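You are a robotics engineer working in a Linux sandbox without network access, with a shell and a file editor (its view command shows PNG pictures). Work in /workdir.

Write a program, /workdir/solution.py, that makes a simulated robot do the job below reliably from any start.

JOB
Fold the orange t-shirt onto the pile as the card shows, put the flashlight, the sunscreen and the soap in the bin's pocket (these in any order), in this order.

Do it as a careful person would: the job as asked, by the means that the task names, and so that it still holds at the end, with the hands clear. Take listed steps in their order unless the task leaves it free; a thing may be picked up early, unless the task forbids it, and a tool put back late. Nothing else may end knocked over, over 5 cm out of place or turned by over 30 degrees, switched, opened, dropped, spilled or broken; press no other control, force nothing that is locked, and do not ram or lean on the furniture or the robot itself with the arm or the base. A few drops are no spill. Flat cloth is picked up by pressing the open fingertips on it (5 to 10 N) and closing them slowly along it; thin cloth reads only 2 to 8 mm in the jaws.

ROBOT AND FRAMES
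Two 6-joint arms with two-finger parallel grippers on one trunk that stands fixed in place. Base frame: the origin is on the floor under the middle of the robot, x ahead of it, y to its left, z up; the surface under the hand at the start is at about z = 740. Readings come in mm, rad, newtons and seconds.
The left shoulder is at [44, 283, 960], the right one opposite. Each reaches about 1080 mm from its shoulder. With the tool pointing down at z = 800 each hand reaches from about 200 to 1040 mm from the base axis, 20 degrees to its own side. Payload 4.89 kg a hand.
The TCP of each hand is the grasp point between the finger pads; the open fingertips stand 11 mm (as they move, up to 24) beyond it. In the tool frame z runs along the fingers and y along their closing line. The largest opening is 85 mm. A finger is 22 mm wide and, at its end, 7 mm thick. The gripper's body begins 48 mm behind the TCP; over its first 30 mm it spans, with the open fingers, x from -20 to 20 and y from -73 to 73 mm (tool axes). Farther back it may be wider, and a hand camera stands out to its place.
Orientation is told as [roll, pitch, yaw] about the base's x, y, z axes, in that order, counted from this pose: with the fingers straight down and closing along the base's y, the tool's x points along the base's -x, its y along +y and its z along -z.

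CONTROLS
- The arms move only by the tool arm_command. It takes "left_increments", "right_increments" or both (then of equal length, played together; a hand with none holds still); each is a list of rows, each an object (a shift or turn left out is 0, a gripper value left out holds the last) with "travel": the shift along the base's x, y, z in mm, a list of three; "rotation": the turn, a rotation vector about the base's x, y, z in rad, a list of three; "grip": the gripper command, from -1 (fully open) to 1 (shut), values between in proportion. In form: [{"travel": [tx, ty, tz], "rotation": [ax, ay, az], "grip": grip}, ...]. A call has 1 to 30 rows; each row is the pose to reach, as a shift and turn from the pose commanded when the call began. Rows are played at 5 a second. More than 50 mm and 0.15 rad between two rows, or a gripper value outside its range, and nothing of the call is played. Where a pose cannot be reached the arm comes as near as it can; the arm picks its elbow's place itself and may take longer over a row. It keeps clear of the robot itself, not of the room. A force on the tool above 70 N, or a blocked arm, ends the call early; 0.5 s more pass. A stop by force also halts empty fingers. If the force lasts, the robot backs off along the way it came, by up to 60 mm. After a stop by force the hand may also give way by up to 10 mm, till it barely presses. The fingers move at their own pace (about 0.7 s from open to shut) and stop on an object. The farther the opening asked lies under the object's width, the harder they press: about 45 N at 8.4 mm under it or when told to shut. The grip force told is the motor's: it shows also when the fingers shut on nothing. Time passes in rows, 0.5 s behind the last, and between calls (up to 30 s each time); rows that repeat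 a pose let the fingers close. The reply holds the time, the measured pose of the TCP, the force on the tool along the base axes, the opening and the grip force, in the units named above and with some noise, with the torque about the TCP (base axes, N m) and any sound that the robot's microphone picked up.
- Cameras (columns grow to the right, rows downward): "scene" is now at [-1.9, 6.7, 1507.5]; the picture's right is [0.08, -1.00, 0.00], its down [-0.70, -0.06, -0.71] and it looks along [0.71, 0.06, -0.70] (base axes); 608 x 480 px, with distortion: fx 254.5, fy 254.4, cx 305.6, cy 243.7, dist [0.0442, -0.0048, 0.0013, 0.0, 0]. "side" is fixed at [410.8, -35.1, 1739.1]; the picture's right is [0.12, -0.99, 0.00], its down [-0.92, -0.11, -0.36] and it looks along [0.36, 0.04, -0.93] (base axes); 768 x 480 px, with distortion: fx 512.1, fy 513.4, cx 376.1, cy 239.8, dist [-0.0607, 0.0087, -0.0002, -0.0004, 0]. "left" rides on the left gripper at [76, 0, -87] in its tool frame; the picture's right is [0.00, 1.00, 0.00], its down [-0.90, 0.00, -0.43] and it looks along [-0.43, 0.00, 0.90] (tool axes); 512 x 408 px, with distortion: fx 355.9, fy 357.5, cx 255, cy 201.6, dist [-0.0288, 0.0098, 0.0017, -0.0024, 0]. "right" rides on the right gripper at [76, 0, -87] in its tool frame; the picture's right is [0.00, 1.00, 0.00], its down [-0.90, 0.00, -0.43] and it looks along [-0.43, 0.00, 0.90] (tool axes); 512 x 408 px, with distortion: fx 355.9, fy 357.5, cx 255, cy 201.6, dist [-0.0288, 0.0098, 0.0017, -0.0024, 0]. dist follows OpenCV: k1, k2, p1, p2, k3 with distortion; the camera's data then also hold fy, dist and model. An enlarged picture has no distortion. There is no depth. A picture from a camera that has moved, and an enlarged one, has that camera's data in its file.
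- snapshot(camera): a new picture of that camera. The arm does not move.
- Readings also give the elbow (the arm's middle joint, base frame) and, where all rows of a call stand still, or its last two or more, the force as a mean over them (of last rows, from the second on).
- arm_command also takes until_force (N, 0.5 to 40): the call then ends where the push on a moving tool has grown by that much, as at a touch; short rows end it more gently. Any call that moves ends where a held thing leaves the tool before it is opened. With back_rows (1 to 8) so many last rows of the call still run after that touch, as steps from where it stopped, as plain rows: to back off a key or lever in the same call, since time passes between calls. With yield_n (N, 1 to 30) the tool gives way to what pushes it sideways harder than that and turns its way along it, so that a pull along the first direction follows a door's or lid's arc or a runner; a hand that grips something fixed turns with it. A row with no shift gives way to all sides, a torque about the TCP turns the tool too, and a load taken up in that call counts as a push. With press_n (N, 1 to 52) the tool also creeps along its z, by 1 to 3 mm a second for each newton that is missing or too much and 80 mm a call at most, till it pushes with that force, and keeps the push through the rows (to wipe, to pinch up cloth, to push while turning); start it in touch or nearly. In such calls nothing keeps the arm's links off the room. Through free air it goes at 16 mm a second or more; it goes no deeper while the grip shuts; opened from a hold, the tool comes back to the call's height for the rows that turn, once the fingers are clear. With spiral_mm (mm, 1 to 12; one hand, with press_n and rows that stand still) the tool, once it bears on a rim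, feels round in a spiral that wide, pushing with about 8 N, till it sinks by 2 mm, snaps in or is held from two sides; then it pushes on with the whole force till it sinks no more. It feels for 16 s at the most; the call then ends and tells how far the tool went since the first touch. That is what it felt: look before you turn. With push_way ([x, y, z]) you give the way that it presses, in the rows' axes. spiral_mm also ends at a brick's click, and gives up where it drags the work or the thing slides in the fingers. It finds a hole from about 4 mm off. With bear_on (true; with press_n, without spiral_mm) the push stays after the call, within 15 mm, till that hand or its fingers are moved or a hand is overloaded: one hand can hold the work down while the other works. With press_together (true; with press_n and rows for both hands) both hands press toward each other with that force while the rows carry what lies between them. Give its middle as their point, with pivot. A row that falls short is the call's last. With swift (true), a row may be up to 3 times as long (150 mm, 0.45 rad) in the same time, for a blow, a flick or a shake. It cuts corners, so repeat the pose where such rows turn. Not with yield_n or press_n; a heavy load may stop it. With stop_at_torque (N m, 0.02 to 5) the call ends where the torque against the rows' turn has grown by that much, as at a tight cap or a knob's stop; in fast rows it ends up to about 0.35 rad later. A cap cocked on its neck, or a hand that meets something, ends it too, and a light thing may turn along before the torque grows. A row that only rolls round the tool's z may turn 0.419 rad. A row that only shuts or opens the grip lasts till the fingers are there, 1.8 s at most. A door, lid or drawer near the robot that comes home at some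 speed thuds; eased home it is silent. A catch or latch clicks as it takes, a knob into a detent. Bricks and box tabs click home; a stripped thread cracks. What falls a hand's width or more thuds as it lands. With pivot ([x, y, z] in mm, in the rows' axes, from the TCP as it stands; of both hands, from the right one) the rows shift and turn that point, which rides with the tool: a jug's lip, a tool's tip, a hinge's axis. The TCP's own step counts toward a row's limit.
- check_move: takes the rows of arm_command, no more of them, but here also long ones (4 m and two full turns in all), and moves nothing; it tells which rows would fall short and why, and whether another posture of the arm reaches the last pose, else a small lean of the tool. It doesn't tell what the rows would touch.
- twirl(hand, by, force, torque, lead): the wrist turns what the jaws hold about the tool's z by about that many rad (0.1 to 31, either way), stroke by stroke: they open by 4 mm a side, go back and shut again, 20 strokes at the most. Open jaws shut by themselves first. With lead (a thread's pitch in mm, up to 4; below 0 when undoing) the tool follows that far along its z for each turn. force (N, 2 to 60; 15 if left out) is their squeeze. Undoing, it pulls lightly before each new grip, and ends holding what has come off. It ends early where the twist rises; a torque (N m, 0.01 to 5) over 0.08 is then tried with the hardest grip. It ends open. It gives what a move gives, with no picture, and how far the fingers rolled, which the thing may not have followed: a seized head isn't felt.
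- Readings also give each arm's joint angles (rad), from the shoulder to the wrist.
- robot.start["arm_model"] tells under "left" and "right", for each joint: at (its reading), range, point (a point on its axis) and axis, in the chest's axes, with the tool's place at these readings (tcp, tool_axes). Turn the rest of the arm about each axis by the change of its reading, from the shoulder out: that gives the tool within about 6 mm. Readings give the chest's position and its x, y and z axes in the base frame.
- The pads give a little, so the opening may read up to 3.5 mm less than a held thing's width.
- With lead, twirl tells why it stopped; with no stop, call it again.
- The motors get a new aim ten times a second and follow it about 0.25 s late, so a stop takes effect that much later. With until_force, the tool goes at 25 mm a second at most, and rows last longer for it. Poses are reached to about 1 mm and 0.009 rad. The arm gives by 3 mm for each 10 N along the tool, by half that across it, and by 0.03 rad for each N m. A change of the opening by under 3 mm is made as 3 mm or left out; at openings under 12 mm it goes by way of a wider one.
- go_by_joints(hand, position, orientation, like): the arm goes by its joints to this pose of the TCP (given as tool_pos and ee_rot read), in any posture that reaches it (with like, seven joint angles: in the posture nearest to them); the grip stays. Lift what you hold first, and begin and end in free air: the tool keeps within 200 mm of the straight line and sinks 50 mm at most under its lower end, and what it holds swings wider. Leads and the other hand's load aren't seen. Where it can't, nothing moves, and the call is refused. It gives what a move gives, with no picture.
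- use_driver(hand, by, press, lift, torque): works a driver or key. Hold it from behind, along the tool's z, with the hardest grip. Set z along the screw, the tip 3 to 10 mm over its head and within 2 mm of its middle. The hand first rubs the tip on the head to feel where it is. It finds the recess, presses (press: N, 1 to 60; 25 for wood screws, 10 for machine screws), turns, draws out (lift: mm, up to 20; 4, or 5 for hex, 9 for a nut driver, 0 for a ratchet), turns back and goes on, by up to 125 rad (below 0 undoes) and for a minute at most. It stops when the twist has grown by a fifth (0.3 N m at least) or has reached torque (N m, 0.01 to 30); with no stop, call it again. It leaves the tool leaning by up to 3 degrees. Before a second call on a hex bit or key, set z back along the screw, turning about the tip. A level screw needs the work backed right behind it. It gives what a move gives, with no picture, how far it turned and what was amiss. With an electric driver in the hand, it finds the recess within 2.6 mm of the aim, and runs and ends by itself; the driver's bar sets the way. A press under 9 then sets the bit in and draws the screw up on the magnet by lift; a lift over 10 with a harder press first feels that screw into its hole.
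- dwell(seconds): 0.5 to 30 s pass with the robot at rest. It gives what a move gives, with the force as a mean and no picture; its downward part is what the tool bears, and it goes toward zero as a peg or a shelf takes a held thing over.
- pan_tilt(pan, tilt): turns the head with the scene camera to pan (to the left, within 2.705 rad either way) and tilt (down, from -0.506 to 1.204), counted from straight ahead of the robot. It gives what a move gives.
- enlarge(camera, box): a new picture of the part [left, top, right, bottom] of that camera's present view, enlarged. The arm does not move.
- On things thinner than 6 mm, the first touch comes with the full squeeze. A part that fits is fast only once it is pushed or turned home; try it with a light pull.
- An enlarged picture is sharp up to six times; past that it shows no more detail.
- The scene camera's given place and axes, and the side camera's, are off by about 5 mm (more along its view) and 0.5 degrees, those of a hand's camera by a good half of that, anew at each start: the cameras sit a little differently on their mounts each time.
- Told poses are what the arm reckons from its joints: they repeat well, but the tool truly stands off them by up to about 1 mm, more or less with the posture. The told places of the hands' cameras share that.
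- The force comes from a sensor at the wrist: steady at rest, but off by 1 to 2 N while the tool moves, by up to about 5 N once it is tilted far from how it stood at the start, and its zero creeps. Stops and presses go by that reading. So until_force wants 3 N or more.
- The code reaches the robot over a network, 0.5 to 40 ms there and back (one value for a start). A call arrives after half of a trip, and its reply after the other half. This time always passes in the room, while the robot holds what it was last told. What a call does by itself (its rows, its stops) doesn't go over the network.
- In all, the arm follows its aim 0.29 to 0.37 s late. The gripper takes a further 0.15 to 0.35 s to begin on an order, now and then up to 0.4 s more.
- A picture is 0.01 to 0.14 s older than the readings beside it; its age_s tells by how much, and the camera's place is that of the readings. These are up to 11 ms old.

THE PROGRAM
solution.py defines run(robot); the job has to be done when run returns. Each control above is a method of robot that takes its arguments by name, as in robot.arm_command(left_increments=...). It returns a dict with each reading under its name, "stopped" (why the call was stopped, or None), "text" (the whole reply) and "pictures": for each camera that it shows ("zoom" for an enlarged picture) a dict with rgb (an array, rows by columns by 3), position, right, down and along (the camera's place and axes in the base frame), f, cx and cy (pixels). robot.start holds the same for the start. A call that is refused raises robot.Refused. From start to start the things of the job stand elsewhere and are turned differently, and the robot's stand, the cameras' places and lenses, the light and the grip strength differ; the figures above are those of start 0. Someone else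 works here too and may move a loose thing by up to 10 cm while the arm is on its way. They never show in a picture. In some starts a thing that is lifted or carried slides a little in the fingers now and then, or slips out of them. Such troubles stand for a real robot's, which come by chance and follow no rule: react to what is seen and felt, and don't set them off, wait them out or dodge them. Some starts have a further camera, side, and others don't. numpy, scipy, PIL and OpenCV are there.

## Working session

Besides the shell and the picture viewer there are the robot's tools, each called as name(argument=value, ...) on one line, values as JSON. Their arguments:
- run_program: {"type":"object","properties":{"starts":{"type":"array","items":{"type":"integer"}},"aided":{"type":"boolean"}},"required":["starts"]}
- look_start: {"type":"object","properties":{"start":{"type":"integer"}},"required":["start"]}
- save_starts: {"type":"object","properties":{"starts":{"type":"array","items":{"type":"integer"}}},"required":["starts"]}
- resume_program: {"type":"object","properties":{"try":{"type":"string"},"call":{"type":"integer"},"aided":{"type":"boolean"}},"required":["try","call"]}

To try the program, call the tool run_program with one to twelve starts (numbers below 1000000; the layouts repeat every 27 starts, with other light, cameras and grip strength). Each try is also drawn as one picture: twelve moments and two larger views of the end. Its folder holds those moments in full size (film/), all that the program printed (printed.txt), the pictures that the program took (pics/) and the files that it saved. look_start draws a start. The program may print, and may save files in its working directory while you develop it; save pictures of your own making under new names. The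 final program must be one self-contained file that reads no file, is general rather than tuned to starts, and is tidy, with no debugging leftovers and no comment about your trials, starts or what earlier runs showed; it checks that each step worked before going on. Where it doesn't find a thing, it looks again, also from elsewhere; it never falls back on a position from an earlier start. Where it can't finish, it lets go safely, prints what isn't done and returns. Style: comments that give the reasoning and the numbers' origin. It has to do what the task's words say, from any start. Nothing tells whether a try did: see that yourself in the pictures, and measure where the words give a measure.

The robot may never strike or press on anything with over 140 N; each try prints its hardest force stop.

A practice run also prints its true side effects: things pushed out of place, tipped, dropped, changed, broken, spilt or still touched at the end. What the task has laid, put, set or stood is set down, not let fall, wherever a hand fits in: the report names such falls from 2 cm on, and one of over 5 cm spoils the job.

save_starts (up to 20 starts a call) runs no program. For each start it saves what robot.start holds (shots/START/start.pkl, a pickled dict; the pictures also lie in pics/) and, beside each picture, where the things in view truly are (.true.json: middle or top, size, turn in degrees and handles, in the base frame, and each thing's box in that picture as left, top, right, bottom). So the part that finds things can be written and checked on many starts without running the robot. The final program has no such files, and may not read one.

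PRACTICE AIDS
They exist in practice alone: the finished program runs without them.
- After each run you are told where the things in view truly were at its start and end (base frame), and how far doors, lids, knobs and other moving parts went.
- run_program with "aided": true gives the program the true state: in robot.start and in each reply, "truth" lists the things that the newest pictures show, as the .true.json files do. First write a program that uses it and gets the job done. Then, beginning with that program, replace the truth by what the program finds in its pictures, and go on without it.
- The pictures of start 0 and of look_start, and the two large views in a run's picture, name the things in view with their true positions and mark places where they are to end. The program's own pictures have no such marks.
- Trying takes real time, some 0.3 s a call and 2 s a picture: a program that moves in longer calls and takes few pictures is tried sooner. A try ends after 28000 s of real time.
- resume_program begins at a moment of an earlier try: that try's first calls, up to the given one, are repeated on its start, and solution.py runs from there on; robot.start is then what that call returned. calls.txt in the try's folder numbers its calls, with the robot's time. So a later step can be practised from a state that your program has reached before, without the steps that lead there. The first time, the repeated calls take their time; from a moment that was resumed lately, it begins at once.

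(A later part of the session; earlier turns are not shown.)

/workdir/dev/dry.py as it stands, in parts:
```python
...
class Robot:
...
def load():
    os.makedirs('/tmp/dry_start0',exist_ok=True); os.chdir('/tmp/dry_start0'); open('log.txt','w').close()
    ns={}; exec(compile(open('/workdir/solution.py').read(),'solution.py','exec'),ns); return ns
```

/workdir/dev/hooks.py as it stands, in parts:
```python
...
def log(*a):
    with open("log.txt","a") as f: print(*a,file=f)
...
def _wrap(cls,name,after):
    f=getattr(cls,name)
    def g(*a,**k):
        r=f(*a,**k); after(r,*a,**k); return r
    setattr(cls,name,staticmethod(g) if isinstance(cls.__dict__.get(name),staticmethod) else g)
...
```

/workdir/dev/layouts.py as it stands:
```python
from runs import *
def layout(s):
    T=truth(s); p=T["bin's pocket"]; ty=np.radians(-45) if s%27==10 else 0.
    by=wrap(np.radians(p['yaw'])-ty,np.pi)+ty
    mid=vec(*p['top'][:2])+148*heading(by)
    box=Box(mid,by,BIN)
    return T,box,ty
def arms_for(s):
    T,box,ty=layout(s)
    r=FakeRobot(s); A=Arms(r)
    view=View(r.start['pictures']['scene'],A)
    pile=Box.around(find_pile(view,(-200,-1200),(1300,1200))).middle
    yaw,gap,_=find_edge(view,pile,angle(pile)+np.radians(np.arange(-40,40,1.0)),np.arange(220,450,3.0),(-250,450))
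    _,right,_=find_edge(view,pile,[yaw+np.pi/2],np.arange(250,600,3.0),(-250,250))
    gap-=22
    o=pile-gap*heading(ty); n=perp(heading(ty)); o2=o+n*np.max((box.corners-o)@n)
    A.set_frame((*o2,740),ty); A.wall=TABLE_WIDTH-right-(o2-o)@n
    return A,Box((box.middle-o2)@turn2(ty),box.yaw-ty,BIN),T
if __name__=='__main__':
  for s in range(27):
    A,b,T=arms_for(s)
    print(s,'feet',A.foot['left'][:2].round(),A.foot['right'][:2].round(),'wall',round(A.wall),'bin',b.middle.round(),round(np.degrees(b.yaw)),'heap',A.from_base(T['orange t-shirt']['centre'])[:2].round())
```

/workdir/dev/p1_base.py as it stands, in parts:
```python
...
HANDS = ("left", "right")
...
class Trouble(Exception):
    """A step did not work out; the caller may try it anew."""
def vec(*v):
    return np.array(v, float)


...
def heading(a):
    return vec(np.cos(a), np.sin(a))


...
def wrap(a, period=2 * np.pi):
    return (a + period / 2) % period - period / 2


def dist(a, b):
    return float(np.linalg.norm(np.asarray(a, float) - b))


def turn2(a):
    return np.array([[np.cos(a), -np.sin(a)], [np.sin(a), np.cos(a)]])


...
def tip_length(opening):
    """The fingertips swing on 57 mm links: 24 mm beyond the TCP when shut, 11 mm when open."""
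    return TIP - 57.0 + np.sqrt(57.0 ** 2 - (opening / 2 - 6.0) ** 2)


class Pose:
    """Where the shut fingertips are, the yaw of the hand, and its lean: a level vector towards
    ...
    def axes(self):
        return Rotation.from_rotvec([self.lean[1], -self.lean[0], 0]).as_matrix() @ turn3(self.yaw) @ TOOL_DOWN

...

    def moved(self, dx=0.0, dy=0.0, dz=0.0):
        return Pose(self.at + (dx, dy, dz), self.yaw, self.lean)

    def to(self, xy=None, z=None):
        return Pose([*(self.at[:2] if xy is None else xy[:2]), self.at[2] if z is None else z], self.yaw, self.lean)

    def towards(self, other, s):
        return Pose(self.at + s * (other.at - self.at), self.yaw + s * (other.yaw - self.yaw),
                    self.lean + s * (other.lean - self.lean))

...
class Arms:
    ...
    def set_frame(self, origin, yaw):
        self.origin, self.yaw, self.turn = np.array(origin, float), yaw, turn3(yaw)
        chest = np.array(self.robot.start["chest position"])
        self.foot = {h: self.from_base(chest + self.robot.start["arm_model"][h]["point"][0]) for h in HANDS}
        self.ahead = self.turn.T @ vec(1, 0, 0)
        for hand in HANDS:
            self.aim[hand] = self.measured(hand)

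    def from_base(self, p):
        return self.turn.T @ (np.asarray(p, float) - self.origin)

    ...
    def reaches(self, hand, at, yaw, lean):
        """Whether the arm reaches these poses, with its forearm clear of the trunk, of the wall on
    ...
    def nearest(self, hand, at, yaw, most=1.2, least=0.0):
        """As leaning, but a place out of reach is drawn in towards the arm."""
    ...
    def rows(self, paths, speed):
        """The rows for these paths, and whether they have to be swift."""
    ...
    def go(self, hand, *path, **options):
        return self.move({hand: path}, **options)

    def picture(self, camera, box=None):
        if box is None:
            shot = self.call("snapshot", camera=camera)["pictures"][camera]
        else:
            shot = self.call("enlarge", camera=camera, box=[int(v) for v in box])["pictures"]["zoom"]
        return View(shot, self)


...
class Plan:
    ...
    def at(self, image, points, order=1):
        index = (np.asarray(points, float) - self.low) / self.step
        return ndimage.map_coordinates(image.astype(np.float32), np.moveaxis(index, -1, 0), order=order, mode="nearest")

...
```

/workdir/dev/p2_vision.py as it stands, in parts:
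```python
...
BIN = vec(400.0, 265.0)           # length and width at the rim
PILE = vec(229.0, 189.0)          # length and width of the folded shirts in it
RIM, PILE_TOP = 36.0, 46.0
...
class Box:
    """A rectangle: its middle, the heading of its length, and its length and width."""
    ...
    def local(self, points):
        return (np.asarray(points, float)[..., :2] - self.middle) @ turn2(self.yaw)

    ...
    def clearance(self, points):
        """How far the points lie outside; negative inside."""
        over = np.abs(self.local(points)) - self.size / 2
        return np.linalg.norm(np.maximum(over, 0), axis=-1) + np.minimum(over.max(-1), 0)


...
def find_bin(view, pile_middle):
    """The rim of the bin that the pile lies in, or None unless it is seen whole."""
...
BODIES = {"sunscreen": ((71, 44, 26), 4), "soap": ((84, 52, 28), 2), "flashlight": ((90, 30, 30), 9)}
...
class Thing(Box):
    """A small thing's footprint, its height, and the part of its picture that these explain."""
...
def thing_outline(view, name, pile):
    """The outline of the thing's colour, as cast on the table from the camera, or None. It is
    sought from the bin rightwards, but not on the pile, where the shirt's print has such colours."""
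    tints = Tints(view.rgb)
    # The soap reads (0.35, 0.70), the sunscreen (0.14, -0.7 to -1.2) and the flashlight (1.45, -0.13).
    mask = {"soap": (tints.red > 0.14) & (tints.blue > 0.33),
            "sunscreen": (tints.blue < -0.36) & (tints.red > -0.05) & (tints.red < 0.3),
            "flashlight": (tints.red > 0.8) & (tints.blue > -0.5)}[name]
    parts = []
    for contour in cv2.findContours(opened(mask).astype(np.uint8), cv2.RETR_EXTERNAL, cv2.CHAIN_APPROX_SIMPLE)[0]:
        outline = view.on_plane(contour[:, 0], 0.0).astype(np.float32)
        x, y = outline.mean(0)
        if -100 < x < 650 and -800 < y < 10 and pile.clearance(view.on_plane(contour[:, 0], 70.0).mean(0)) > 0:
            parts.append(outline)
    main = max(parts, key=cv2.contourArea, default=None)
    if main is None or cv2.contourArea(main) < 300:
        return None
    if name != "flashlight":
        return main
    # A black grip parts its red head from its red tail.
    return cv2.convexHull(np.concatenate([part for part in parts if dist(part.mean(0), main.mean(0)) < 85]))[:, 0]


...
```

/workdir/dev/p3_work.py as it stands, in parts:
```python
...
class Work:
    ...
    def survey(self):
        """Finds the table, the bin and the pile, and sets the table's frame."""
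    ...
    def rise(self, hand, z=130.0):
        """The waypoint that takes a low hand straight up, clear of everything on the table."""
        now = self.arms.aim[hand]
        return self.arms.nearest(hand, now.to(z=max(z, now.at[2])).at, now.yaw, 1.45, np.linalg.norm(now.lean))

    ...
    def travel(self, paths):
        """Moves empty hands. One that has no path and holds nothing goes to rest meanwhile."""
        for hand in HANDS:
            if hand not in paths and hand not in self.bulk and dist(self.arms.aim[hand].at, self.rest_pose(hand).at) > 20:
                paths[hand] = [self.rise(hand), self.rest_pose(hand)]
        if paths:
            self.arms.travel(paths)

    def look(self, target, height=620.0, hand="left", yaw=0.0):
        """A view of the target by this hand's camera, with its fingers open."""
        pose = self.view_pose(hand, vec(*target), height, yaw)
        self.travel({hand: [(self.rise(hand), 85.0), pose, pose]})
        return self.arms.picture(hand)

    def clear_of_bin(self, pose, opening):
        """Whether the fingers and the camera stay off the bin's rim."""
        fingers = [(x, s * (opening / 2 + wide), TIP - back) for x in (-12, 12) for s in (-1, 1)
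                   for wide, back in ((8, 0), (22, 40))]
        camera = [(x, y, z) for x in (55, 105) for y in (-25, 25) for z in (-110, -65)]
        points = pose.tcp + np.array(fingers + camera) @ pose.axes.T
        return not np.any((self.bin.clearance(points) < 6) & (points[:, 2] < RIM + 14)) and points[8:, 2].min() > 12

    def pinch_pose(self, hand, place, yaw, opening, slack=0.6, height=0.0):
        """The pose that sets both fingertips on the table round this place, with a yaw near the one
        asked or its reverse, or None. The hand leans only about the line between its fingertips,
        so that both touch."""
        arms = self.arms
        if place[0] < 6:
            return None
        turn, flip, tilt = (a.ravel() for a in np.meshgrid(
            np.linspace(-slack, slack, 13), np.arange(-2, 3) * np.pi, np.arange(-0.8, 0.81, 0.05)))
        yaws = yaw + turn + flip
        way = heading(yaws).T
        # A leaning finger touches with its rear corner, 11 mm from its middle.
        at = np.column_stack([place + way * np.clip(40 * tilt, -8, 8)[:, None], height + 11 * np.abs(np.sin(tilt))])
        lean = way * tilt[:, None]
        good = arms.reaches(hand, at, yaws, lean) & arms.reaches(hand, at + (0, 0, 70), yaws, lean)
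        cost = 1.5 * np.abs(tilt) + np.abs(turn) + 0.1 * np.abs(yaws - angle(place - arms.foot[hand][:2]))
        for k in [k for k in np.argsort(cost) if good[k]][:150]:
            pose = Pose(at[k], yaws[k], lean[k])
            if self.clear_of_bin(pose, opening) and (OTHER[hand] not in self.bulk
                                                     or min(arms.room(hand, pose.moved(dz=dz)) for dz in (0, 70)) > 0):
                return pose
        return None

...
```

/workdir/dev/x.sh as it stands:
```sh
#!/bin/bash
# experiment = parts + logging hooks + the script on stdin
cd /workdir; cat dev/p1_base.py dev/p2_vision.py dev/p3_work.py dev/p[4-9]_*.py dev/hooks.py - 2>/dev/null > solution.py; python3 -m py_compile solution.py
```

View /workdir/view/a.png

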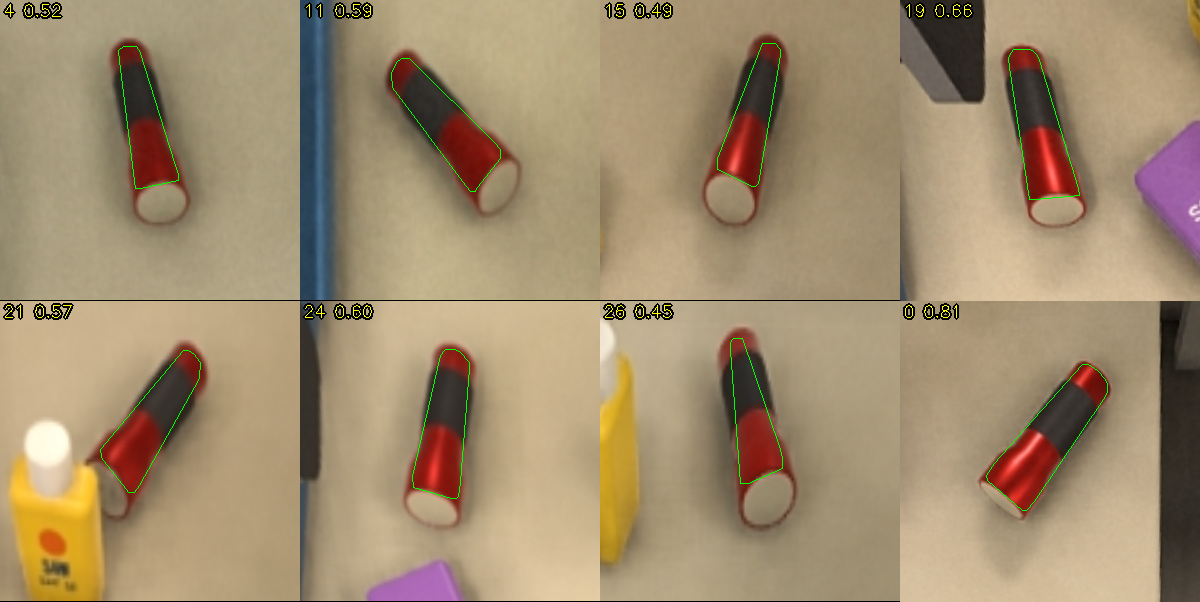

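```bash
cd /workdir/dev; python3 - <<'E'
s=open('p2_vision.py').read()
s=s.replace('''"flashlight": (tints.red > 0.8) & (tints.blue > -0.5)}''','''"flashlight": (tints.red + tints.blue > 0.45) & (np.abs(tints.blue + 0.2) < 0.3)}''')
open('p2_vision.py','w').write(s)
s=open('p1_base.py').read()
s=s.replace('''    def moved(self, dx''','''    def hull(self, opening):
        """Points on the fingers, which thicken from 7 mm at the tip to the body's 73 mm from the
        middle when open, on the wrist behind them, and on the camera."""
        tip = tip_length(opening)
        fingers = [(x, side * (opening / 2 + out), z) for x in (-12, 12) for side in (-1, 1)
                   for out, z in ((0, tip), (8, tip), (12, tip - 22), (22, tip - 40), (31, -48))]
        wrist = [(*(42 * heading(a)), -78) for a in np.arange(8) * np.pi / 4]
        camera = [(x, y, z) for x in (55, 80, 105) for y in (-25, 0, 25) for z in (-110, -65)]
        return self.tcp + np.array(fingers + wrist + camera) @ self.axes.T

    def moved(self, dx''')
open('p1_base.py','w').write(s)
s=open('p3_work.py').read()
a=s.index("        fingers = [(x, s * (opening"); b=s.index("    def pinch_pose")
s=s[:a]+'''        points = pose.hull(opening)
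        return not np.any((self.bin.clearance(points) < 6) & (points[:, 2] < RIM + 14))

'''+s[b:]
open('p3_work.py','w').write(s)
E
cat > p5_items.py <<'E'


# ----------------------------------------------------------------------------------------------
# The small things
# ----------------------------------------------------------------------------------------------

POCKET, POCKET_FLOOR = vec(94.0, 252.0), 4.0       # its middle lies 148 mm in front of the bin's
# Each thing's place along the pocket, and its turn: 26, 84 and 90 mm in a row leave gaps of 10 to
# 16 mm. The soap keeps the flashlight, which may roll, off the standing sunscreen.
PLACES = {"sunscreen": (103.0, 0.0), "soap": (38.0, np.pi / 2), "flashlight": (-65.0, np.pi / 2)}
CARRY = RIM + 16                  # the height of a carried thing's underside
PINCH = 12.0                      # jaws asked this far under a thing's width press with their full 45 N


def gap(points, things):
    """How far these points keep from things that stand on the table, sideways or upward."""
    return min(np.maximum(thing.clearance(points), points[:, 2] - thing.height).min() for thing in things)


def outline_of(thing, z):
    ring = thing.corners
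    return np.column_stack([np.concatenate([np.linspace(a, b, 8) for a, b in zip(ring, np.roll(ring, 1, 0))]), [z] * 32])


class Packing(Work):
    @property
    def pocket(self):
        return Box(self.bin.place((-148, 0)), self.bin.yaw, POCKET)

    def in_pocket(self, thing):
        return self.pocket.clearance(thing.middle) < -8 and self.pocket.clearance(thing.corners).max() < 14

    def obstacles(self, things):
        """These things, the four walls of the pocket, and the rest of the bin with the shirts in it."""
        pocket, (x, y) = self.pocket, POCKET / 2 + 3
        walls = [((-x, 0), (6, BIN[1])), ((0, y), (2 * x, 6)), ((0, -y), (2 * x, 6)), ((x + 147, 0), (300, BIN[1]))]
        return [*things, Thing("pile", self.pile.middle, self.pile.yaw, PILE + 20, PILE_TOP + 45),
                *[Thing("bin", pocket.place(at), pocket.yaw, size, RIM) for at, size in walls]]

    def find_things(self):
        """Looks at the bin and to its right, and elsewhere for as long as something is not seen well."""
        things = {}
        for target, height, yaw in (((230, -290), 600, 0.0), ((330, -430), 480, 0.0), ((120, -400), 480, 0.5), ((150, -200), 420, 0.0)):
            view = self.look(target, height, "right", yaw)
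            self.bin = find_bin(view, self.pile.middle) or self.bin
            for thing in filter(None, (find_thing(view, name, self.pile) for name in BODIES)):
                things[thing.name] = max(things.get(thing.name, thing), thing, key=lambda thing: thing.match)
            if sum(thing.match > 0.6 for thing in things.values()) == len(BODIES):
                break
        return things

    def grips(self, thing):
        """Ways to hold the thing, as a pose and the width in the jaws, the most upright first. The pads
        are centred on it, and a low thing is held 5 mm above the table, a tall one 45 mm under its top."""
        found = []
        for turn, width in ((0.0, thing.size[1]), (np.pi / 2, thing.size[0])):
            for yaw in wrap(thing.yaw + turn + vec(0, np.pi)) if width < 60 else ():
                # Flat faces allow a lean about the line between the pads, but hardly one across it.
                for tilt, cant in itertools.product(np.arange(-0.6, 0.61, 0.1), (0, 0.1, -0.1, 0.2, -0.2, 0.3, -0.3)):
                    if abs(cant) < (0.35 if thing.name == "flashlight" else 0.15):
                        lean = turn2(yaw) @ (tilt, cant)
                        z = max(thing.height - 45, 5 + 11 * abs(np.sin(tilt)) + 30 * abs(cant))
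                        found.append((abs(tilt) + 3 * abs(cant) + 0.03 * abs(yaw) + 0.1 * turn,
                                      Pose((*(thing.middle + 12 * lean), z), yaw, lean), width))
        return [grip[1:] for grip in sorted(found, key=lambda grip: grip[0])]

    def free_place(self, thing, others):
        """The thing as it is to lie in the pocket: at its own place, or where there is most room."""
        pocket, obstacles = self.pocket, self.obstacles(others)
        along, turn = PLACES[thing.name]
        places = [Thing(thing.name, pocket.place((0, y)), pocket.yaw + yaw, thing.size, thing.height)
                  for y in np.arange(-110, 111, 3.0) for yaw in (0.0, np.pi / 2)]
        return max(places, key=lambda place: min(gap(outline_of(place, 0), obstacles), 9) - 0.01 * (
            abs(pocket.local(place.middle)[1] - along) + 20 * abs(place.yaw - pocket.yaw - turn)))

    def plan(self, thing, others):
        """The hand, its pose at the thing and in the pocket, the width in its jaws, their opening, and the
        room that all this leaves, counted up to 8 mm. None if no hand reaches."""
        place, obstacles, best = self.free_place(thing, others), self.obstacles(others), None
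        for hand in HANDS[::-1]:
            for grip, width in self.grips(thing):
                if not self.arms.reaches(hand, grip.at + vec(0, 0, 1) * [[0], [95]], grip.yaw, grip.lean).all():
                    continue
                for turn in sorted(wrap(grip.yaw + place.yaw - thing.yaw + vec(0, np.pi)) - grip.yaw, key=abs):
                    put = Pose((*(place.middle + turn2(turn) @ (grip.at[:2] - thing.middle)), grip.at[2] + POCKET_FLOOR),
                               grip.yaw + turn, turn2(turn) @ grip.lean)
                    for opening in (width + 28, width + 18) if self.arms.reaches(hand, put.at, put.yaw, put.lean) else ():
                        room = min(gap(grip.hull(opening), obstacles), gap(put.hull(width + 8), obstacles), 8)
                        if best is None or room > best[-1] + 1:
                            best = hand, grip, put, width, opening, room
                        if room == 8:
                            return best
        return best

    def put_away(self, thing, others):
        arms = self.arms
        # Someone may move it while the hand is on its way, so it is seen anew from just above.
        for _ in range(5):
            plan = self.plan(thing, others)
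            if plan is None or plan[-1] < -3:
                raise Trouble("no hand can get at the %s" % thing.name)
            hand, grip, put, width, opening, _ = plan
            hover = grip.moved(dz=95)
            if dist(arms.aim[hand].at, hover.at) < 12 and abs(arms.aim[hand].yaw - hover.yaw) < 0.2:
                break
            self.travel({hand: [(self.rise(hand, 150), opening), arms.nearest(hand, hover.to(z=max(150, hover.at[2])).at, hover.yaw, 0.9),
                                (hover, opening, 200), hover]})
            view = arms.picture(hand)
            thing = find_thing(view, thing.name, self.pile)
            if thing is None:
                raise Trouble("it is no longer where it was")
            others = [max(other, find_thing(view, other.name, self.pile) or other, key=lambda seen: min(seen.match, 0.7) + 0.01 * (seen is not other))
                      for other in others]
        else:
            raise Trouble("the %s is seen somewhere else each time" % thing.name)

        arms.go(hand, (hover, opening), grip.to(z=thing.height + 15))
        if arms.go(hand, grip, until_force=5):
            raise Trouble("the fingers met something beside the %s" % thing.name)
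        arms.go(hand, (grip, width - PINCH))
        self.check_grip(hand, thing, width)
        self.bring(hand, thing, grip, put, others)
        self.check_grip(hand, thing, width)
        if not arms.go(hand, put.moved(dz=-6), until_force=4) or arms.aim[hand].at[2] > put.at[2] + 14:
            print("the %s does not come down as expected" % thing.name)
        now = arms.aim[hand]
        arms.go(hand, (now, arms.opening(hand) + 9))
        arms.go(hand, now.moved(dz=25), now.moved(dz=95), speed=120)

    def check_grip(self, hand, thing, width):
        if self.arms.opening(hand) < width - PINCH + 3:
            raise Trouble("the %s is not in the fingers" % thing.name)

    def bring(self, hand, thing, grip, put, others):
        """Carries the thing over its place: low, and higher only if something tall is in the way."""
        obstacles = self.obstacles(others)
        beside = put.to(self.pocket.place((0, -POCKET[1] / 2 - 70)))
        for height, via in itertools.product((CARRY, 110.0), ([], [grip.towards(beside, 0.5).to(beside.at)])):
            path = [pose.to(z=grip.at[2] + height) for pose in (grip, *via, put)]
            steps = [a.towards(b, s) for a, b in zip(path, path[1:]) for s in np.linspace(0, 1, 20)]
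            if all(gap(np.vstack([pose.hull(thing.size[1]), outline_of(Box(pose.at[:2], thing.yaw + pose.yaw - grip.yaw, thing.size), height)]),
                       obstacles) > 7 for pose in steps):
                break
        stopped = self.arms.go(hand, (path[0], None, 100), *path[1:], path[-1], speed=200)
        if stopped:
            raise Trouble("the move with the %s was stopped: %s" % (thing.name, stopped))

    def pack(self):
        """Puts the things in the pocket. Returns the names of those that are not in it in the end."""
        for attempt in range(10):
            things = self.find_things()
            todo = [thing for thing in things.values() if not self.in_pocket(thing)]
            if not todo or attempt == 9:
                return [name for name in BODIES if name not in things or things[name] in todo]
            # The tall sunscreen goes first, as it is most in the way.
            others = {thing: [other for other in things.values() if other is not thing] for thing in todo}
            thing = max(todo, key=lambda thing: (self.plan(thing, others[thing]) or [-99])[-1] + 0.1 * thing.height)
            try:
                self.put_away(thing, others[thing])
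            except Trouble as trouble:
                print(trouble)
                for hand in HANDS:
                    if self.arms.opening(hand) < 60:
                        self.arms.go(hand, (self.arms.aim[hand], self.arms.opening(hand) + 12))
E
cat > e11.py <<'E'
def _tr(w,name):
    t=_TRUTH.get(name)
    return (w.arms.from_base(t['centre']).round().tolist(),t['yaw'],t['tilt']) if t else None
_ft=find_thing
def find_thing(v,n,p):
    r=_ft(v,n,p); t=_TRUTH.get(n)
    log('  thing',n,r and (r.middle,round(np.degrees(r.yaw)),int(r.height),round(r.match,2)),t and (_ARMS[0].from_base(t['centre']),t['yaw'],t['tilt'])); return r
_wrap(Packing,'plan',lambda r,w,t,o:log('  plan',t.name,r and (r[0],r[1].at,round(r[1].yaw,2),r[1].lean,r[2].at,round(r[2].yaw,2),r[3:])))
def main(robot):
    w=Packing(robot); w.survey(); print('left out',w.pack())
    log('FINAL',[(n,w.pocket.local(_tr(w,n)[0]),_tr(w,n)) for n in BODIES if n in _TRUTH])
E
cat > mock2.py <<'E'
"items stage on a kinematic robot with true places"
import sys,traceback,time
from dry import *
import layouts
def mock(s,seed=None):
    ns=load(); Box=ns['Box']; Thing=ns['Thing']
    A0,b,T=layouts.arms_for(s)
    r=Robot(s,None); w=ns['Packing'](r); A=w.arms
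    A.set_frame(A0.origin,A0.yaw); A.wall=A0.wall; w.bin=Box(b.middle,b.yaw,ns['BIN']); w.pile=Box(w.bin.place((53,0)),b.yaw,ns['PILE'])
    S={}
    for n,size,h,dy in (('sunscreen',(44,26),94,0),('soap',(84,52),28,np.pi/2),('flashlight',(90,30),30,np.pi/2)):
        S[n]=Thing(n,A.from_base(T[n]['centre'])[:2],np.radians(T[n]['yaw'])-A.yaw+(dy if n=='soap' else 0),size,h,0.9)
    ns['find_thing']=lambda v,n,p:S[n]; ns['find_bin']=lambda *a:None
    out=[]
    br=ns['Packing'].bring
    def bring(self,hand,thing,grip,put,others):
        pl=self.plan(thing,others); br(self,hand,thing,grip,put,others); S[thing.name]=self.free_place(thing,others)
        out.append(f"{thing.name[:3]} {hand[0]} lean{np.linalg.norm(grip.lean):.1f} y{grip.yaw:.1f}>{put.yaw:.1f} room{pl[-1]:.0f} o{pl[4]-pl[3]:.0f} h{self.arms.aim[hand].at[2]-grip.at[2]:.0f} @{self.pocket.local(S[thing.name].middle)[1]:.0f}")
    ns['Packing'].bring=bring; ns['Packing'].check_grip=lambda *a:None
    ac=r.arm_command
    def cmd(until_force=None,**k): return ac(**k)
    r.arm_command=cmd; ns['print']=lambda *a:None if 'come down' in str(a) else out.append(str(a))
    play=ns['Arms'].play; bad=[]
    def checked(self,rows,**o):
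        who=[f.name for f in traceback.extract_stack()[:-1] if f.name not in('move','go','carry','mock','<module>')][-3:]
        for i in range(len(next(iter(rows.values())))):
            p={h:rows[h][i][0] if h in rows else self.aim[h] for h in ns['HANDS']}
            rm=self.room('left',p['left'],p['right'])
            if rm<-5: bad.append('ROOM '+'/'.join(who[-3:])+str(round(rm,-1)))
            for h in rows:
                self.STRETCH=815
                if not self.reaches(h,p[h].at,p[h].yaw,p[h].lean): bad.append('/'.join(who[-3:])+':'+h[0])
                self.STRETCH=803
        return play(self,rows,**o)
    ns['Arms'].play=checked
    t=time.time()
    try: res=w.pack()
    except Exception as e: res=traceback.format_exc()[-400:]
    print(s,res,'t=%.0f'%r.st['t'],'cpu %.1f'%(time.time()-t),' | '.join(out[:6]),' '.join(sorted(set(bad))))
for s in (map(int,sys.argv[1].split(',')) if len(sys.argv)>1 else range(27)): mock(s)
E
./x.sh < e11.py; python3 mock2.py
```

```text
0 elf.call("arm_command", **args, **options)["stopped"]
              ~~~~~~~~~^^^^^^^^^^^^^^^^^^^^^^^^^^^^^^^^^^
  File "solution.py", line 1395, in _logged
    log(s)
    ~~~^^^
  File "solution.py", line 1376, in log
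    with open("log.txt","a") as f: print(*a,file=f)
                                   ~~~~~^^^^^^^^^^^
TypeError: mock.<locals>.<lambda>() got an unexpected keyword argument 'file'
 t=2 cpu 0.0  
1 elf.call("arm_command", **args, **options)["stopped"]
              ~~~~~~~~~^^^^^^^^^^^^^^^^^^^^^^^^^^^^^^^^^^
  File "solution.py", line 1395, in _logged
    log(s)
    ~~~^^^
  File "solution.py", line 1376, in log
    with open("log.txt","a") as f: print(*a,file=f)
                                   ~~~~~^^^^^^^^^^^
TypeError: mock.<locals>.<lambda>() got an unexpected keyword argument 'file'
 t=2 cpu 0.0  
2 elf.call("arm_command", **args, **options)["stopped"]
              ~~~~~~~~~^^^^^^^^^^^^^^^^^^^^^^^^^^^^^^^^^^
  File "solution.py", line 1395, in _logged
    log(s)
    ~~~^^^
  File "solution.py", line 1376, in log
    with open("log.txt","a") as f: print(*a,file=f)
                                   ~~~~~^^^^^^^^^^^
TypeError: mock.<locals>.<lambda>() got an unexpected keyword argument 'file'
 t=2 cpu 0.0  
3 elf.call("arm_command", **args, **options)["stopped"]
              ~~~~~~~~~^^^^^^^^^^^^^^^^^^^^^^^^^^^^^^^^^^
  File "solution.py", line 1395, in _logged
    log(s)
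    ~~~^^^
  File "solution.py", line 1376, in log
    with open("log.txt","a") as f: print(*a,file=f)
                                   ~~~~~^^^^^^^^^^^
TypeError: mock.<locals>.<lambda>() got an unexpected keyword argument 'file'
 t=1 cpu 0.0  
4 elf.call("arm_command", **args, **options)["stopped"]
              ~~~~~~~~~^^^^^^^^^^^^^^^^^^^^^^^^^^^^^^^^^^
  File "solution.py", line 1395, in _logged
    log(s)
    ~~~^^^
  File "solution.py", line 1376, in log
    with open("log.txt","a") as f: print(*a,file=f)
                                   ~~~~~^^^^^^^^^^^
TypeError: mock.<locals>.<lambda>() got an unexpected keyword argument 'file'
 t=2 cpu 0.0  
5 elf.call("arm_command", **args, **options)["stopped"]
              ~~~~~~~~~^^^^^^^^^^^^^^^^^^^^^^^^^^^^^^^^^^
  File "solution.py", line 1395, in _logged
    log(s)
    ~~~^^^
  File "solution.py", line 1376, in log
    with open("log.txt","a") as f: print(*a,file=f)
                                   ~~~~~^^^^^^^^^^^
TypeError: mock.<locals>.<lambda>() got an unexpected keyword argument 'file'
 t=2 cpu 0.0  
6 elf.call("arm_command", **args, **options)["stopped"]
              ~~~~~~~~~^^^^^^^^^^^^^^^^^^^^^^^^^^^^^^^^^^
  File "solution.py", line 1395, in _logged
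    log(s)
    ~~~^^^
  File "solution.py", line 1376, in log
    with open("log.txt","a") as f: print(*a,file=f)
                                   ~~~~~^^^^^^^^^^^
TypeError: mock.<locals>.<lambda>() got an unexpected keyword argument 'file'
 t=2 cpu 0.0  
7 elf.call("arm_command", **args, **options)["stopped"]
              ~~~~~~~~~^^^^^^^^^^^^^^^^^^^^^^^^^^^^^^^^^^
  File "solution.py", line 1395, in _logged
    log(s)
    ~~~^^^
  File "solution.py", line 1376, in log
    with open("log.txt","a") as f: print(*a,file=f)
                                   ~~~~~^^^^^^^^^^^
TypeError: mock.<locals>.<lambda>() got an unexpected keyword argument 'file'
 t=2 cpu 0.0  
8 elf.call("arm_command", **args, **options)["stopped"]
              ~~~~~~~~~^^^^^^^^^^^^^^^^^^^^^^^^^^^^^^^^^^
  File "solution.py", line 1395, in _logged
    log(s)
    ~~~^^^
  File "solution.py", line 1376, in log
    with open("log.txt","a") as f: print(*a,file=f)
                                   ~~~~~^^^^^^^^^^^
TypeError: mock.<locals>.<lambda>() got an unexpected keyword argument 'file'
 t=2 cpu 0.0  
9 elf.call("arm_command", **args, **options)["stopped"]
              ~~~~~~~~~^^^^^^^^^^^^^^^^^^^^^^^^^^^^^^^^^^
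  File "solution.py", line 1395, in _logged
    log(s)
    ~~~^^^
  File "solution.py", line 1376, in log
    with open("log.txt","a") as f: print(*a,file=f)
                                   ~~~~~^^^^^^^^^^^
TypeError: mock.<locals>.<lambda>() got an unexpected keyword argument 'file'
 t=1 cpu 0.0  
10 elf.call("arm_command", **args, **options)["stopped"]
              ~~~~~~~~~^^^^^^^^^^^^^^^^^^^^^^^^^^^^^^^^^^
  File "solution.py", line 1395, in _logged
    log(s)
    ~~~^^^
  File "solution.py", line 1376, in log
    with open("log.txt","a") as f: print(*a,file=f)
                                   ~~~~~^^^^^^^^^^^
TypeError: mock.<locals>.<lambda>() got an unexpected keyword argument 'file'
 t=2 cpu 0.0  
11 elf.call("arm_command", **args, **options)["stopped"]
              ~~~~~~~~~^^^^^^^^^^^^^^^^^^^^^^^^^^^^^^^^^^
  File "solution.py", line 1395, in _logged
    log(s)
    ~~~^^^
  File "solution.py", line 1376, in log
    with open("log.txt","a") as f: print(*a,file=f)
                                   ~~~~~^^^^^^^^^^^
TypeError: mock.<locals>.<lambda>() got an unexpected keyword argument 'file'
 t=2 cpu 0.0  
12 elf.call("arm_command", **args, **options)["stopped"]
              ~~~~~~~~~^^^^^^^^^^^^^^^^^^^^^^^^^^^^^^^^^^
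  File "solution.py", line 1395, in _logged
    log(s)
    ~~~^^^
  File "solution.py", line 1376, in log
    with open("log.txt","a") as f: print(*a,file=f)
                                   ~~~~~^^^^^^^^^^^
TypeError: mock.<locals>.<lambda>() got an unexpected keyword argument 'file'
 t=2 cpu 0.0  
13 elf.call("arm_command", **args, **options)["stopped"]
              ~~~~~~~~~^^^^^^^^^^^^^^^^^^^^^^^^^^^^^^^^^^
  File "solution.py", line 1395, in _logged
    log(s)
    ~~~^^^
  File "solution.py", line 1376, in log
    with open("log.txt","a") as f: print(*a,file=f)
                                   ~~~~~^^^^^^^^^^^
TypeError: mock.<locals>.<lambda>() got an unexpected keyword argument 'file'
 t=1 cpu 0.0  
14 elf.call("arm_command", **args, **options)["stopped"]
              ~~~~~~~~~^^^^^^^^^^^^^^^^^^^^^^^^^^^^^^^^^^
  File "solution.py", line 1395, in _logged
    log(s)
    ~~~^^^
  File "solution.py", line 1376, in log
    with open("log.txt","a") as f: print(*a,file=f)
                                   ~~~~~^^^^^^^^^^^
TypeError: mock.<locals>.<lambda>() got an unexpected keyword argument 'file'
 t=1 cpu 0.0  
15 elf.call("arm_command", **args, **options)["stopped"]
              ~~~~~~~~~^^^^^^^^^^^^^^^^^^^^^^^^^^^^^^^^^^
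  File "solution.py", line 1395, in _logged
    log(s)
    ~~~^^^
  File "solution.py", line 1376, in log
    with open("log.txt","a") as f: print(*a,file=f)
                                   ~~~~~^^^^^^^^^^^
TypeError: mock.<locals>.<lambda>() got an unexpected keyword argument 'file'
 t=2 cpu 0.0  
16 elf.call("arm_command", **args, **options)["stopped"]
              ~~~~~~~~~^^^^^^^^^^^^^^^^^^^^^^^^^^^^^^^^^^
  File "solution.py", line 1395, in _logged
    log(s)
    ~~~^^^
  File "solution.py", line 1376, in log
    with open("log.txt","a") as f: print(*a,file=f)
                                   ~~~~~^^^^^^^^^^^
TypeError: mock.<locals>.<lambda>() got an unexpected keyword argument 'file'
 t=2 cpu 0.0  
17 elf.call("arm_command", **args, **options)["stopped"]
              ~~~~~~~~~^^^^^^^^^^^^^^^^^^^^^^^^^^^^^^^^^^
  File "solution.py", line 1395, in _logged
    log(s)
    ~~~^^^
  File "solution.py", line 1376, in log
    with open("log.txt","a") as f: print(*a,file=f)
                                   ~~~~~^^^^^^^^^^^
TypeError: mock.<locals>.<lambda>() got an unexpected keyword argument 'file'
 t=2 cpu 0.0  
18 elf.call("arm_command", **args, **options)["stopped"]
              ~~~~~~~~~^^^^^^^^^^^^^^^^^^^^^^^^^^^^^^^^^^
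  File "solution.py", line 1395, in _logged
    log(s)
    ~~~^^^
  File "solution.py", line 1376, in log
    with open("log.txt","a") as f: print(*a,file=f)
                                   ~~~~~^^^^^^^^^^^
TypeError: mock.<locals>.<lambda>() got an unexpected keyword argument 'file'
 t=2 cpu 0.0  
19 elf.call("arm_command", **args, **options)["stopped"]
              ~~~~~~~~~^^^^^^^^^^^^^^^^^^^^^^^^^^^^^^^^^^
  File "solution.py", line 1395, in _logged
    log(s)
    ~~~^^^
  File "solution.py", line 1376, in log
    with open("log.txt","a") as f: print(*a,file=f)
                                   ~~~~~^^^^^^^^^^^
TypeError: mock.<locals>.<lambda>() got an unexpected keyword argument 'file'
 t=2 cpu 0.0  
20 elf.call("arm_command", **args, **options)["stopped"]
              ~~~~~~~~~^^^^^^^^^^^^^^^^^^^^^^^^^^^^^^^^^^
  File "solution.py", line 1395, in _logged
    log(s)
    ~~~^^^
  File "solution.py", line 1376, in log
    with open("log.txt","a") as f: print(*a,file=f)
                                   ~~~~~^^^^^^^^^^^
TypeError: mock.<locals>.<lambda>() got an unexpected keyword argument 'file'
 t=2 cpu 0.0  
21 elf.call("arm_command", **args, **options)["stopped"]
              ~~~~~~~~~^^^^^^^^^^^^^^^^^^^^^^^^^^^^^^^^^^
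  File "solution.py", line 1395, in _logged
    log(s)
    ~~~^^^
  File "solution.py", line 1376, in log
    with open("log.txt","a") as f: print(*a,file=f)
                                   ~~~~~^^^^^^^^^^^
TypeError: mock.<locals>.<lambda>() got an unexpected keyword argument 'file'
 t=1 cpu 0.0  
22 elf.call("arm_command", **args, **options)["stopped"]
              ~~~~~~~~~^^^^^^^^^^^^^^^^^^^^^^^^^^^^^^^^^^
  File "solution.py", line 1395, in _logged
    log(s)
    ~~~^^^
  File "solution.py", line 1376, in log
    with open("log.txt","a") as f: print(*a,file=f)
                                   ~~~~~^^^^^^^^^^^
TypeError: mock.<locals>.<lambda>() got an unexpected keyword argument 'file'
 t=2 cpu 0.0  
23 elf.call("arm_command", **args, **options)["stopped"]
              ~~~~~~~~~^^^^^^^^^^^^^^^^^^^^^^^^^^^^^^^^^^
  File "solution.py", line 1395, in _logged
    log(s)
    ~~~^^^
  File "solution.py", line 1376, in log
    with open("log.txt","a") as f: print(*a,file=f)
                                   ~~~~~^^^^^^^^^^^
TypeError: mock.<locals>.<lambda>() got an unexpected keyword argument 'file'
 t=2 cpu 0.0  
24 elf.call("arm_command", **args, **options)["stopped"]
              ~~~~~~~~~^^^^^^^^^^^^^^^^^^^^^^^^^^^^^^^^^^
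  File "solution.py", line 1395, in _logged
    log(s)
    ~~~^^^
  File "solution.py", line 1376, in log
    with open("log.txt","a") as f: print(*a,file=f)
                                   ~~~~~^^^^^^^^^^^
TypeError: mock.<locals>.<lambda>() got an unexpected keyword argument 'file'
 t=2 cpu 0.0  
25 elf.call("arm_command", **args, **options)["stopped"]
              ~~~~~~~~~^^^^^^^^^^^^^^^^^^^^^^^^^^^^^^^^^^
  File "solution.py", line 1395, in _logged
    log(s)
    ~~~^^^
  File "solution.py", line 1376, in log
    with open("log.txt","a") as f: print(*a,file=f)
                                   ~~~~~^^^^^^^^^^^
TypeError: mock.<locals>.<lambda>() got an unexpected keyword argument 'file'
 t=2 cpu 0.0  
26 elf.call("arm_command", **args, **options)["stopped"]
              ~~~~~~~~~^^^^^^^^^^^^^^^^^^^^^^^^^^^^^^^^^^
  File "solution.py", line 1395, in _logged
    log(s)
    ~~~^^^
  File "solution.py", line 1376, in log
    with open("log.txt","a") as f: print(*a,file=f)
                                   ~~~~~^^^^^^^^^^^
TypeError: mock.<locals>.<lambda>() got an unexpected keyword argument 'file'
 t=2 cpu 0.0  
```

```bash
cd /workdir/dev; python3 - <<'E'
s=open('mock2.py').read()
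s=s.replace("lambda *a:None if 'come down' in str(a) else out.append(str(a))","lambda *a,**k:print(*a,**k) if k else None if 'come down' in str(a) else out.append(str(a))").replace("traceback.format_exc()[-400:]","repr(e)+str(traceback.extract_tb(e.__traceback__)[-1].lineno)")
open('mock2.py','w').write(s)
E
python3 mock2.py | cut -c1-260 | head -27
```

```text
0 [] t=41 cpu 1.7 sun r lean0.0 y1.2>-0.2 room8 o28 h52 @103 | fla r lean0.0 y-0.6>-1.7 room8 o28 h52 @-65 | soa r lean0.0 y0.1>1.4 room5 o28 h52 @37 
1 [] t=40 cpu 1.9 sun r lean0.0 y0.3>0.1 room8 o28 h52 @103 | fla r lean0.0 y-1.5>-1.5 room8 o28 h52 @-65 | soa r lean0.0 y0.4>1.6 room5 o28 h52 @37 
2 [] t=41 cpu 1.9 sun r lean0.0 y0.8>-0.2 room8 o28 h52 @103 | fla r lean0.0 y1.1>1.4 room8 o28 h52 @-65 | soa r lean0.0 y0.6>1.4 room5 o28 h52 @37 
3 [] t=40 cpu 1.3 sun r lean0.0 y1.2>0.1 room8 o28 h52 @103 | fla r lean0.0 y0.5>1.7 room8 o28 h52 @-65 | soa r lean0.0 y0.0>-1.5 room4 o28 h52 @37 
4 [] t=41 cpu 1.9 sun r lean0.0 y0.4>-0.0 room8 o28 h52 @103 | fla r lean0.0 y0.2>1.6 room8 o28 h52 @-65 | soa r lean0.0 y0.5>1.6 room5 o28 h52 @37 
5 [] t=41 cpu 1.9 sun r lean0.0 y-1.4>0.1 room8 o28 h52 @103 | fla r lean0.0 y0.4>1.6 room8 o28 h52 @-65 | soa r lean0.0 y0.3>1.6 room5 o28 h52 @37 
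6 [] t=39 cpu 1.9 sun r lean0.0 y-1.4>-0.1 room8 o28 h52 @103 | fla r lean0.0 y-0.7>-1.6 room8 o28 h52 @-65 | soa r lean0.0 y0.3>1.5 room5 o28 h52 @37 
7 [] t=42 cpu 1.5 sun r lean0.0 y0.8>-0.1 room8 o28 h52 @103 | fla r lean0.0 y1.2>1.4 room8 o28 h52 @-65 | soa r lean0.0 y0.2>1.4 room5 o28 h52 @37 
8 [] t=41 cpu 1.7 sun r lean0.0 y0.3>0.2 room8 o28 h52 @103 | fla r lean0.1 y0.0>-1.3 room8 o28 h52 @-65 | soa r lean0.1 y0.0>1.8 room5 o28 h52 @37 
9 [] t=39 cpu 1.8 sun r lean0.0 y0.7>0.2 room8 o28 h52 @103 | fla r lean0.0 y-1.4>-1.4 room8 o28 h52 @-65 | soa r lean0.0 y0.3>1.7 room5 o28 h52 @37 
10 [] t=41 cpu 1.1 sun r lean0.2 y-0.3>-1.5 room8 o28 h52 @103 | fla r lean0.1 y1.4>1.7 room8 o28 h52 @-65 | soa r lean0.2 y-0.1>1.7 room5 o28 h52 @37 
11 [] t=39 cpu 1.9 sun r lean0.0 y0.5>0.0 room8 o28 h52 @103 | fla r lean0.0 y0.7>1.6 room8 o28 h52 @-65 | soa r lean0.0 y0.8>1.6 room5 o28 h52 @37 
12 [] t=40 cpu 1.8 sun r lean0.0 y0.0>0.1 room8 o28 h52 @103 | fla r lean0.0 y1.5>1.7 room8 o28 h52 @-65 | soa r lean0.0 y0.6>1.7 room5 o28 h52 @37 
13 [] t=41 cpu 2.0 sun r lean0.0 y-0.9>0.1 room8 o28 h52 @103 | fla r lean0.0 y1.3>1.7 room8 o28 h52 @-65 | soa r lean0.4 y0.1>-1.4 room5 o28 h110 @37 
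14 [] t=40 cpu 2.3 sun r lean0.1 y-1.4>-0.2 room8 o28 h52 @103 | fla r lean0.0 y-1.5>-1.8 room8 o28 h52 @-65 | soa r lean0.0 y0.5>1.3 room5 o28 h52 @37 
15 [] t=40 cpu 1.8 sun r lean0.0 y1.2>0.1 room8 o28 h52 @103 | fla r lean0.0 y-0.3>-1.5 room8 o28 h52 @-65 | soa r lean0.0 y0.9>1.7 room5 o28 h52 @37 
16 [] t=42 cpu 2.0 sun r lean0.0 y0.3>-0.0 room8 o28 h52 @103 | fla r lean0.0 y-1.0>-1.6 room7 o28 h52 @-65 | soa r lean0.4 y-0.4>1.5 room5 o28 h110 @37 
17 [] t=41 cpu 2.2 sun r lean0.0 y0.6>0.0 room8 o28 h52 @103 | fla r lean0.0 y-0.1>-1.5 room8 o28 h52 @-65 | soa r lean0.0 y1.6>1.6 room5 o28 h52 @37 
18 [] t=40 cpu 2.1 sun r lean0.0 y1.3>0.0 room8 o28 h52 @103 | fla r lean0.0 y-0.2>-1.6 room8 o28 h52 @-65 | soa r lean0.0 y-1.1>-1.6 room4 o28 h52 @37 
19 [] t=41 cpu 1.8 sun r lean0.0 y0.6>0.2 room8 o28 h52 @103 | fla r lean0.0 y0.2>1.7 room8 o28 h52 @-65 | soa r lean0.0 y0.7>1.7 room5 o28 h52 @37 
20 [] t=40 cpu 1.8 sun r lean0.1 y0.3>0.3 room8 o28 h52 @103 | fla r lean0.0 y1.4>1.8 room8 o28 h52 @-65 | soa r lean0.0 y0.5>1.8 room5 o28 h52 @37 
21 [] t=39 cpu 2.0 sun r lean0.0 y1.4>0.1 room8 o28 h52 @103 | fla r lean0.0 y-0.6>-1.5 room8 o28 h52 @-65 | soa r lean0.0 y-0.7>-1.5 room4 o28 h52 @37 
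22 [] t=40 cpu 2.2 sun r lean0.0 y-0.1>0.2 room8 o28 h52 @103 | fla r lean0.0 y0.3>1.8 room8 o28 h52 @-65 | soa r lean0.0 y0.5>1.8 room5 o28 h52 @37 
23 [] t=39 cpu 1.8 sun r lean0.0 y-0.6>-0.2 room8 o28 h52 @103 | fla r lean0.0 y0.7>1.4 room8 o28 h52 @-65 | soa r lean0.0 y0.8>1.4 room5 o28 h52 @37 
24 [] t=41 cpu 1.9 sun r lean0.0 y1.1>-0.1 room8 o28 h52 @103 | fla r lean0.0 y-0.1>-1.6 room8 o28 h52 @-65 | soa r lean0.0 y0.4>1.5 room5 o28 h52 @37 
25 [] t=41 cpu 2.2 sun r lean0.1 y0.2>-0.1 room8 o28 h52 @103 | fla r lean0.0 y0.2>1.5 room8 o28 h52 @-65 | soa r lean0.0 y-1.2>-1.7 room4 o28 h52 @37 
26 [] t=41 cpu 1.8 sun r lean0.0 y-0.3>-0.1 room8 o28 h52 @103 | fla r lean0.1 y0.2>1.5 room8 o28 h52 @-65 | soa r lean0.0 y0.4>1.5 room5 o28 h52 @37 
```

```bash
cd /workdir/dev; python3 - <<'E'
s=open('p5_items.py').read()
s=s.replace('''        """Ways to hold the thing, as a pose and the width in the jaws, the most upright first. The pads
        are centred on it, and a low thing is held 5 mm above the table, a tall one 45 mm under its top."""''',
'''        """Ways to hold the thing, the most upright first: how awkward each is, its pose, and the width in
        the jaws. The fingertips reach 45 mm down a tall thing, and nearly to the table beside a low one."""''')
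s=s.replace("z = max(thing.height - 45, 5 + 11","z = max(thing.height - 45, (9 if thing.name == \"soap\" else 5) + 11")
s=s.replace("return [grip[1:] for grip in sorted(found, key=lambda grip: grip[0])]","return sorted(found, key=lambda grip: grip[0])")
s=s.replace("for grip, width in self.grips(thing):","for awkward, grip, width in self.grips(thing):")
s=s.replace('''                        if best is None or room > best[-1] + 1:
                            best = hand, grip, put, width, opening, room
                        if room == 8:
                            return best
''','''                        if room - 8 * awkward > score + 1:
                            best, score = (hand, grip, put, width, opening, room), room - 8 * awkward
''')
s=s.replace("self.obstacles(others), None\n","self.obstacles(others), None\n        score = -np.inf\n")
s=s.replace('''                if not self.arms.reaches(hand, grip.at +''','''                if 8 - 8 * awkward <= score + 1:
                    break
                if not self.arms.reaches(hand, grip.at +''')
s=s.replace('''    """How far these points keep from things that stand on the table, sideways or upward."""
    return min(np.maximum(thing.clearance(points), points[:, 2] - thing.height).min() for thing in things)''',
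'''    """How far these points keep from things that stand on the table or in the pocket, sideways or upward."""
    return min(np.maximum(thing.clearance(points), points[:, 2] - 1.15 * thing.height).min() for thing in things)''')
open('p5_items.py','w').write(s)
E
./x.sh < e11.py; python3 mock2.py | cut -c1-260 | sed 's/ r lean0.0//g; s/o28 //g; s/h52 //g; s/room8 //g' | head -27
```

```text
0 [] t=41 cpu 0.9 sun y1.2>-0.2 @103 | fla y-0.6>-1.7 @-65 | soa y0.1>1.4 room5 @37 
1 [] t=40 cpu 0.9 sun y0.3>0.1 @103 | fla y-1.5>-1.5 @-65 | soa y0.4>1.6 room5 @37 
2 [] t=41 cpu 0.9 sun y0.8>-0.2 @103 | fla y1.1>1.4 @-65 | soa y0.6>1.4 room5 @37 
3 [] t=40 cpu 0.8 sun y1.2>0.1 @103 | fla y0.5>1.7 @-65 | soa y0.0>1.7 room5 @37 
4 [] t=41 cpu 0.9 sun y0.4>-0.0 @103 | fla y0.2>1.6 @-65 | soa y0.5>1.6 room5 @37 
5 [] t=41 cpu 0.9 sun y-1.4>0.1 @103 | fla y0.4>1.6 @-65 | soa y0.3>1.6 room5 @37 
6 [] t=39 cpu 0.9 sun y-1.4>-0.1 @103 | fla y-0.7>-1.6 @-65 | soa y0.3>1.5 room5 @37 
7 [] t=42 cpu 0.9 sun y0.8>-0.1 @103 | fla y1.2>1.4 @-65 | soa y0.2>1.4 room5 @37 
8 [] t=41 cpu 0.9 sun y0.3>0.2 @103 | fla r lean0.1 y0.0>-1.3 @-65 | soa y0.0>1.8 room5 @37 
9 [] t=39 cpu 0.9 sun y0.7>0.2 @103 | fla y-1.4>-1.4 @-65 | soa y0.3>1.7 room5 @37 
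10 [] t=41 cpu 1.0 sun r lean0.2 y-0.3>-1.5 @103 | fla r lean0.1 y1.4>1.7 @-65 | soa r lean0.1 y-0.1>1.7 room4 @37 
11 [] t=39 cpu 0.9 sun y0.5>0.0 @103 | fla y0.7>1.6 @-65 | soa y0.8>1.6 room5 @37 
12 [] t=40 cpu 0.9 sun y0.0>0.1 @103 | fla y1.5>1.7 @-65 | soa y0.6>1.7 room5 @37 
13 [] t=40 cpu 0.9 sun y-0.9>0.1 @103 | fla y1.3>1.7 @-65 | soa y0.1>1.7 room5 @37 
14 [] t=40 cpu 0.9 sun r lean0.1 y-1.4>-0.2 @103 | fla y-1.5>-1.8 @-65 | soa y0.5>1.3 room5 @37 
15 [] t=40 cpu 0.9 sun y1.2>0.1 @103 | fla y-0.3>-1.5 @-65 | soa y0.9>1.7 room5 @37 
16 [] t=41 cpu 0.9 sun y0.3>-0.0 @103 | fla y-1.0>-1.6 room7 @-65 | soa y-0.4>1.5 room5 @37 
17 [] t=41 cpu 1.0 sun y0.6>0.0 @103 | fla y-0.1>-1.5 @-65 | soa y1.6>1.6 room5 @37 
18 [] t=43 cpu 0.9 sun y1.3>0.0 @103 | fla y-0.2>-1.6 @-65 | soa y-1.1>1.6 room5 @37 
19 [] t=41 cpu 0.9 sun y0.6>0.2 @103 | fla y0.2>1.7 @-65 | soa y0.7>1.7 room5 @37 
20 [] t=40 cpu 0.9 sun r lean0.1 y0.3>0.3 @103 | fla y1.4>1.8 @-65 | soa y0.5>1.8 room5 @37 
21 [] t=42 cpu 0.9 sun y1.4>0.1 @103 | fla y-0.6>-1.5 @-65 | soa y-0.7>1.6 room5 @37 
22 [] t=40 cpu 0.9 sun y-0.1>0.2 @103 | fla y0.3>1.8 @-65 | soa y0.5>1.8 room5 @37 
23 [] t=39 cpu 0.9 sun y-0.6>-0.2 @103 | fla y0.7>1.4 @-65 | soa y0.8>1.4 room5 @37 
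24 [] t=41 cpu 1.0 sun y1.1>-0.1 @103 | fla y-0.1>-1.6 @-65 | soa y0.4>1.5 room5 @37 
25 [] t=43 cpu 1.0 sun r lean0.1 y0.2>-0.1 @103 | fla y0.2>1.5 @-65 | soa y-1.2>1.5 room5 @37 
26 [] t=41 cpu 0.9 sun y-0.3>-0.1 @103 | fla r lean0.1 y0.2>1.5 @-65 | soa y0.4>1.5 room5 @37 
```

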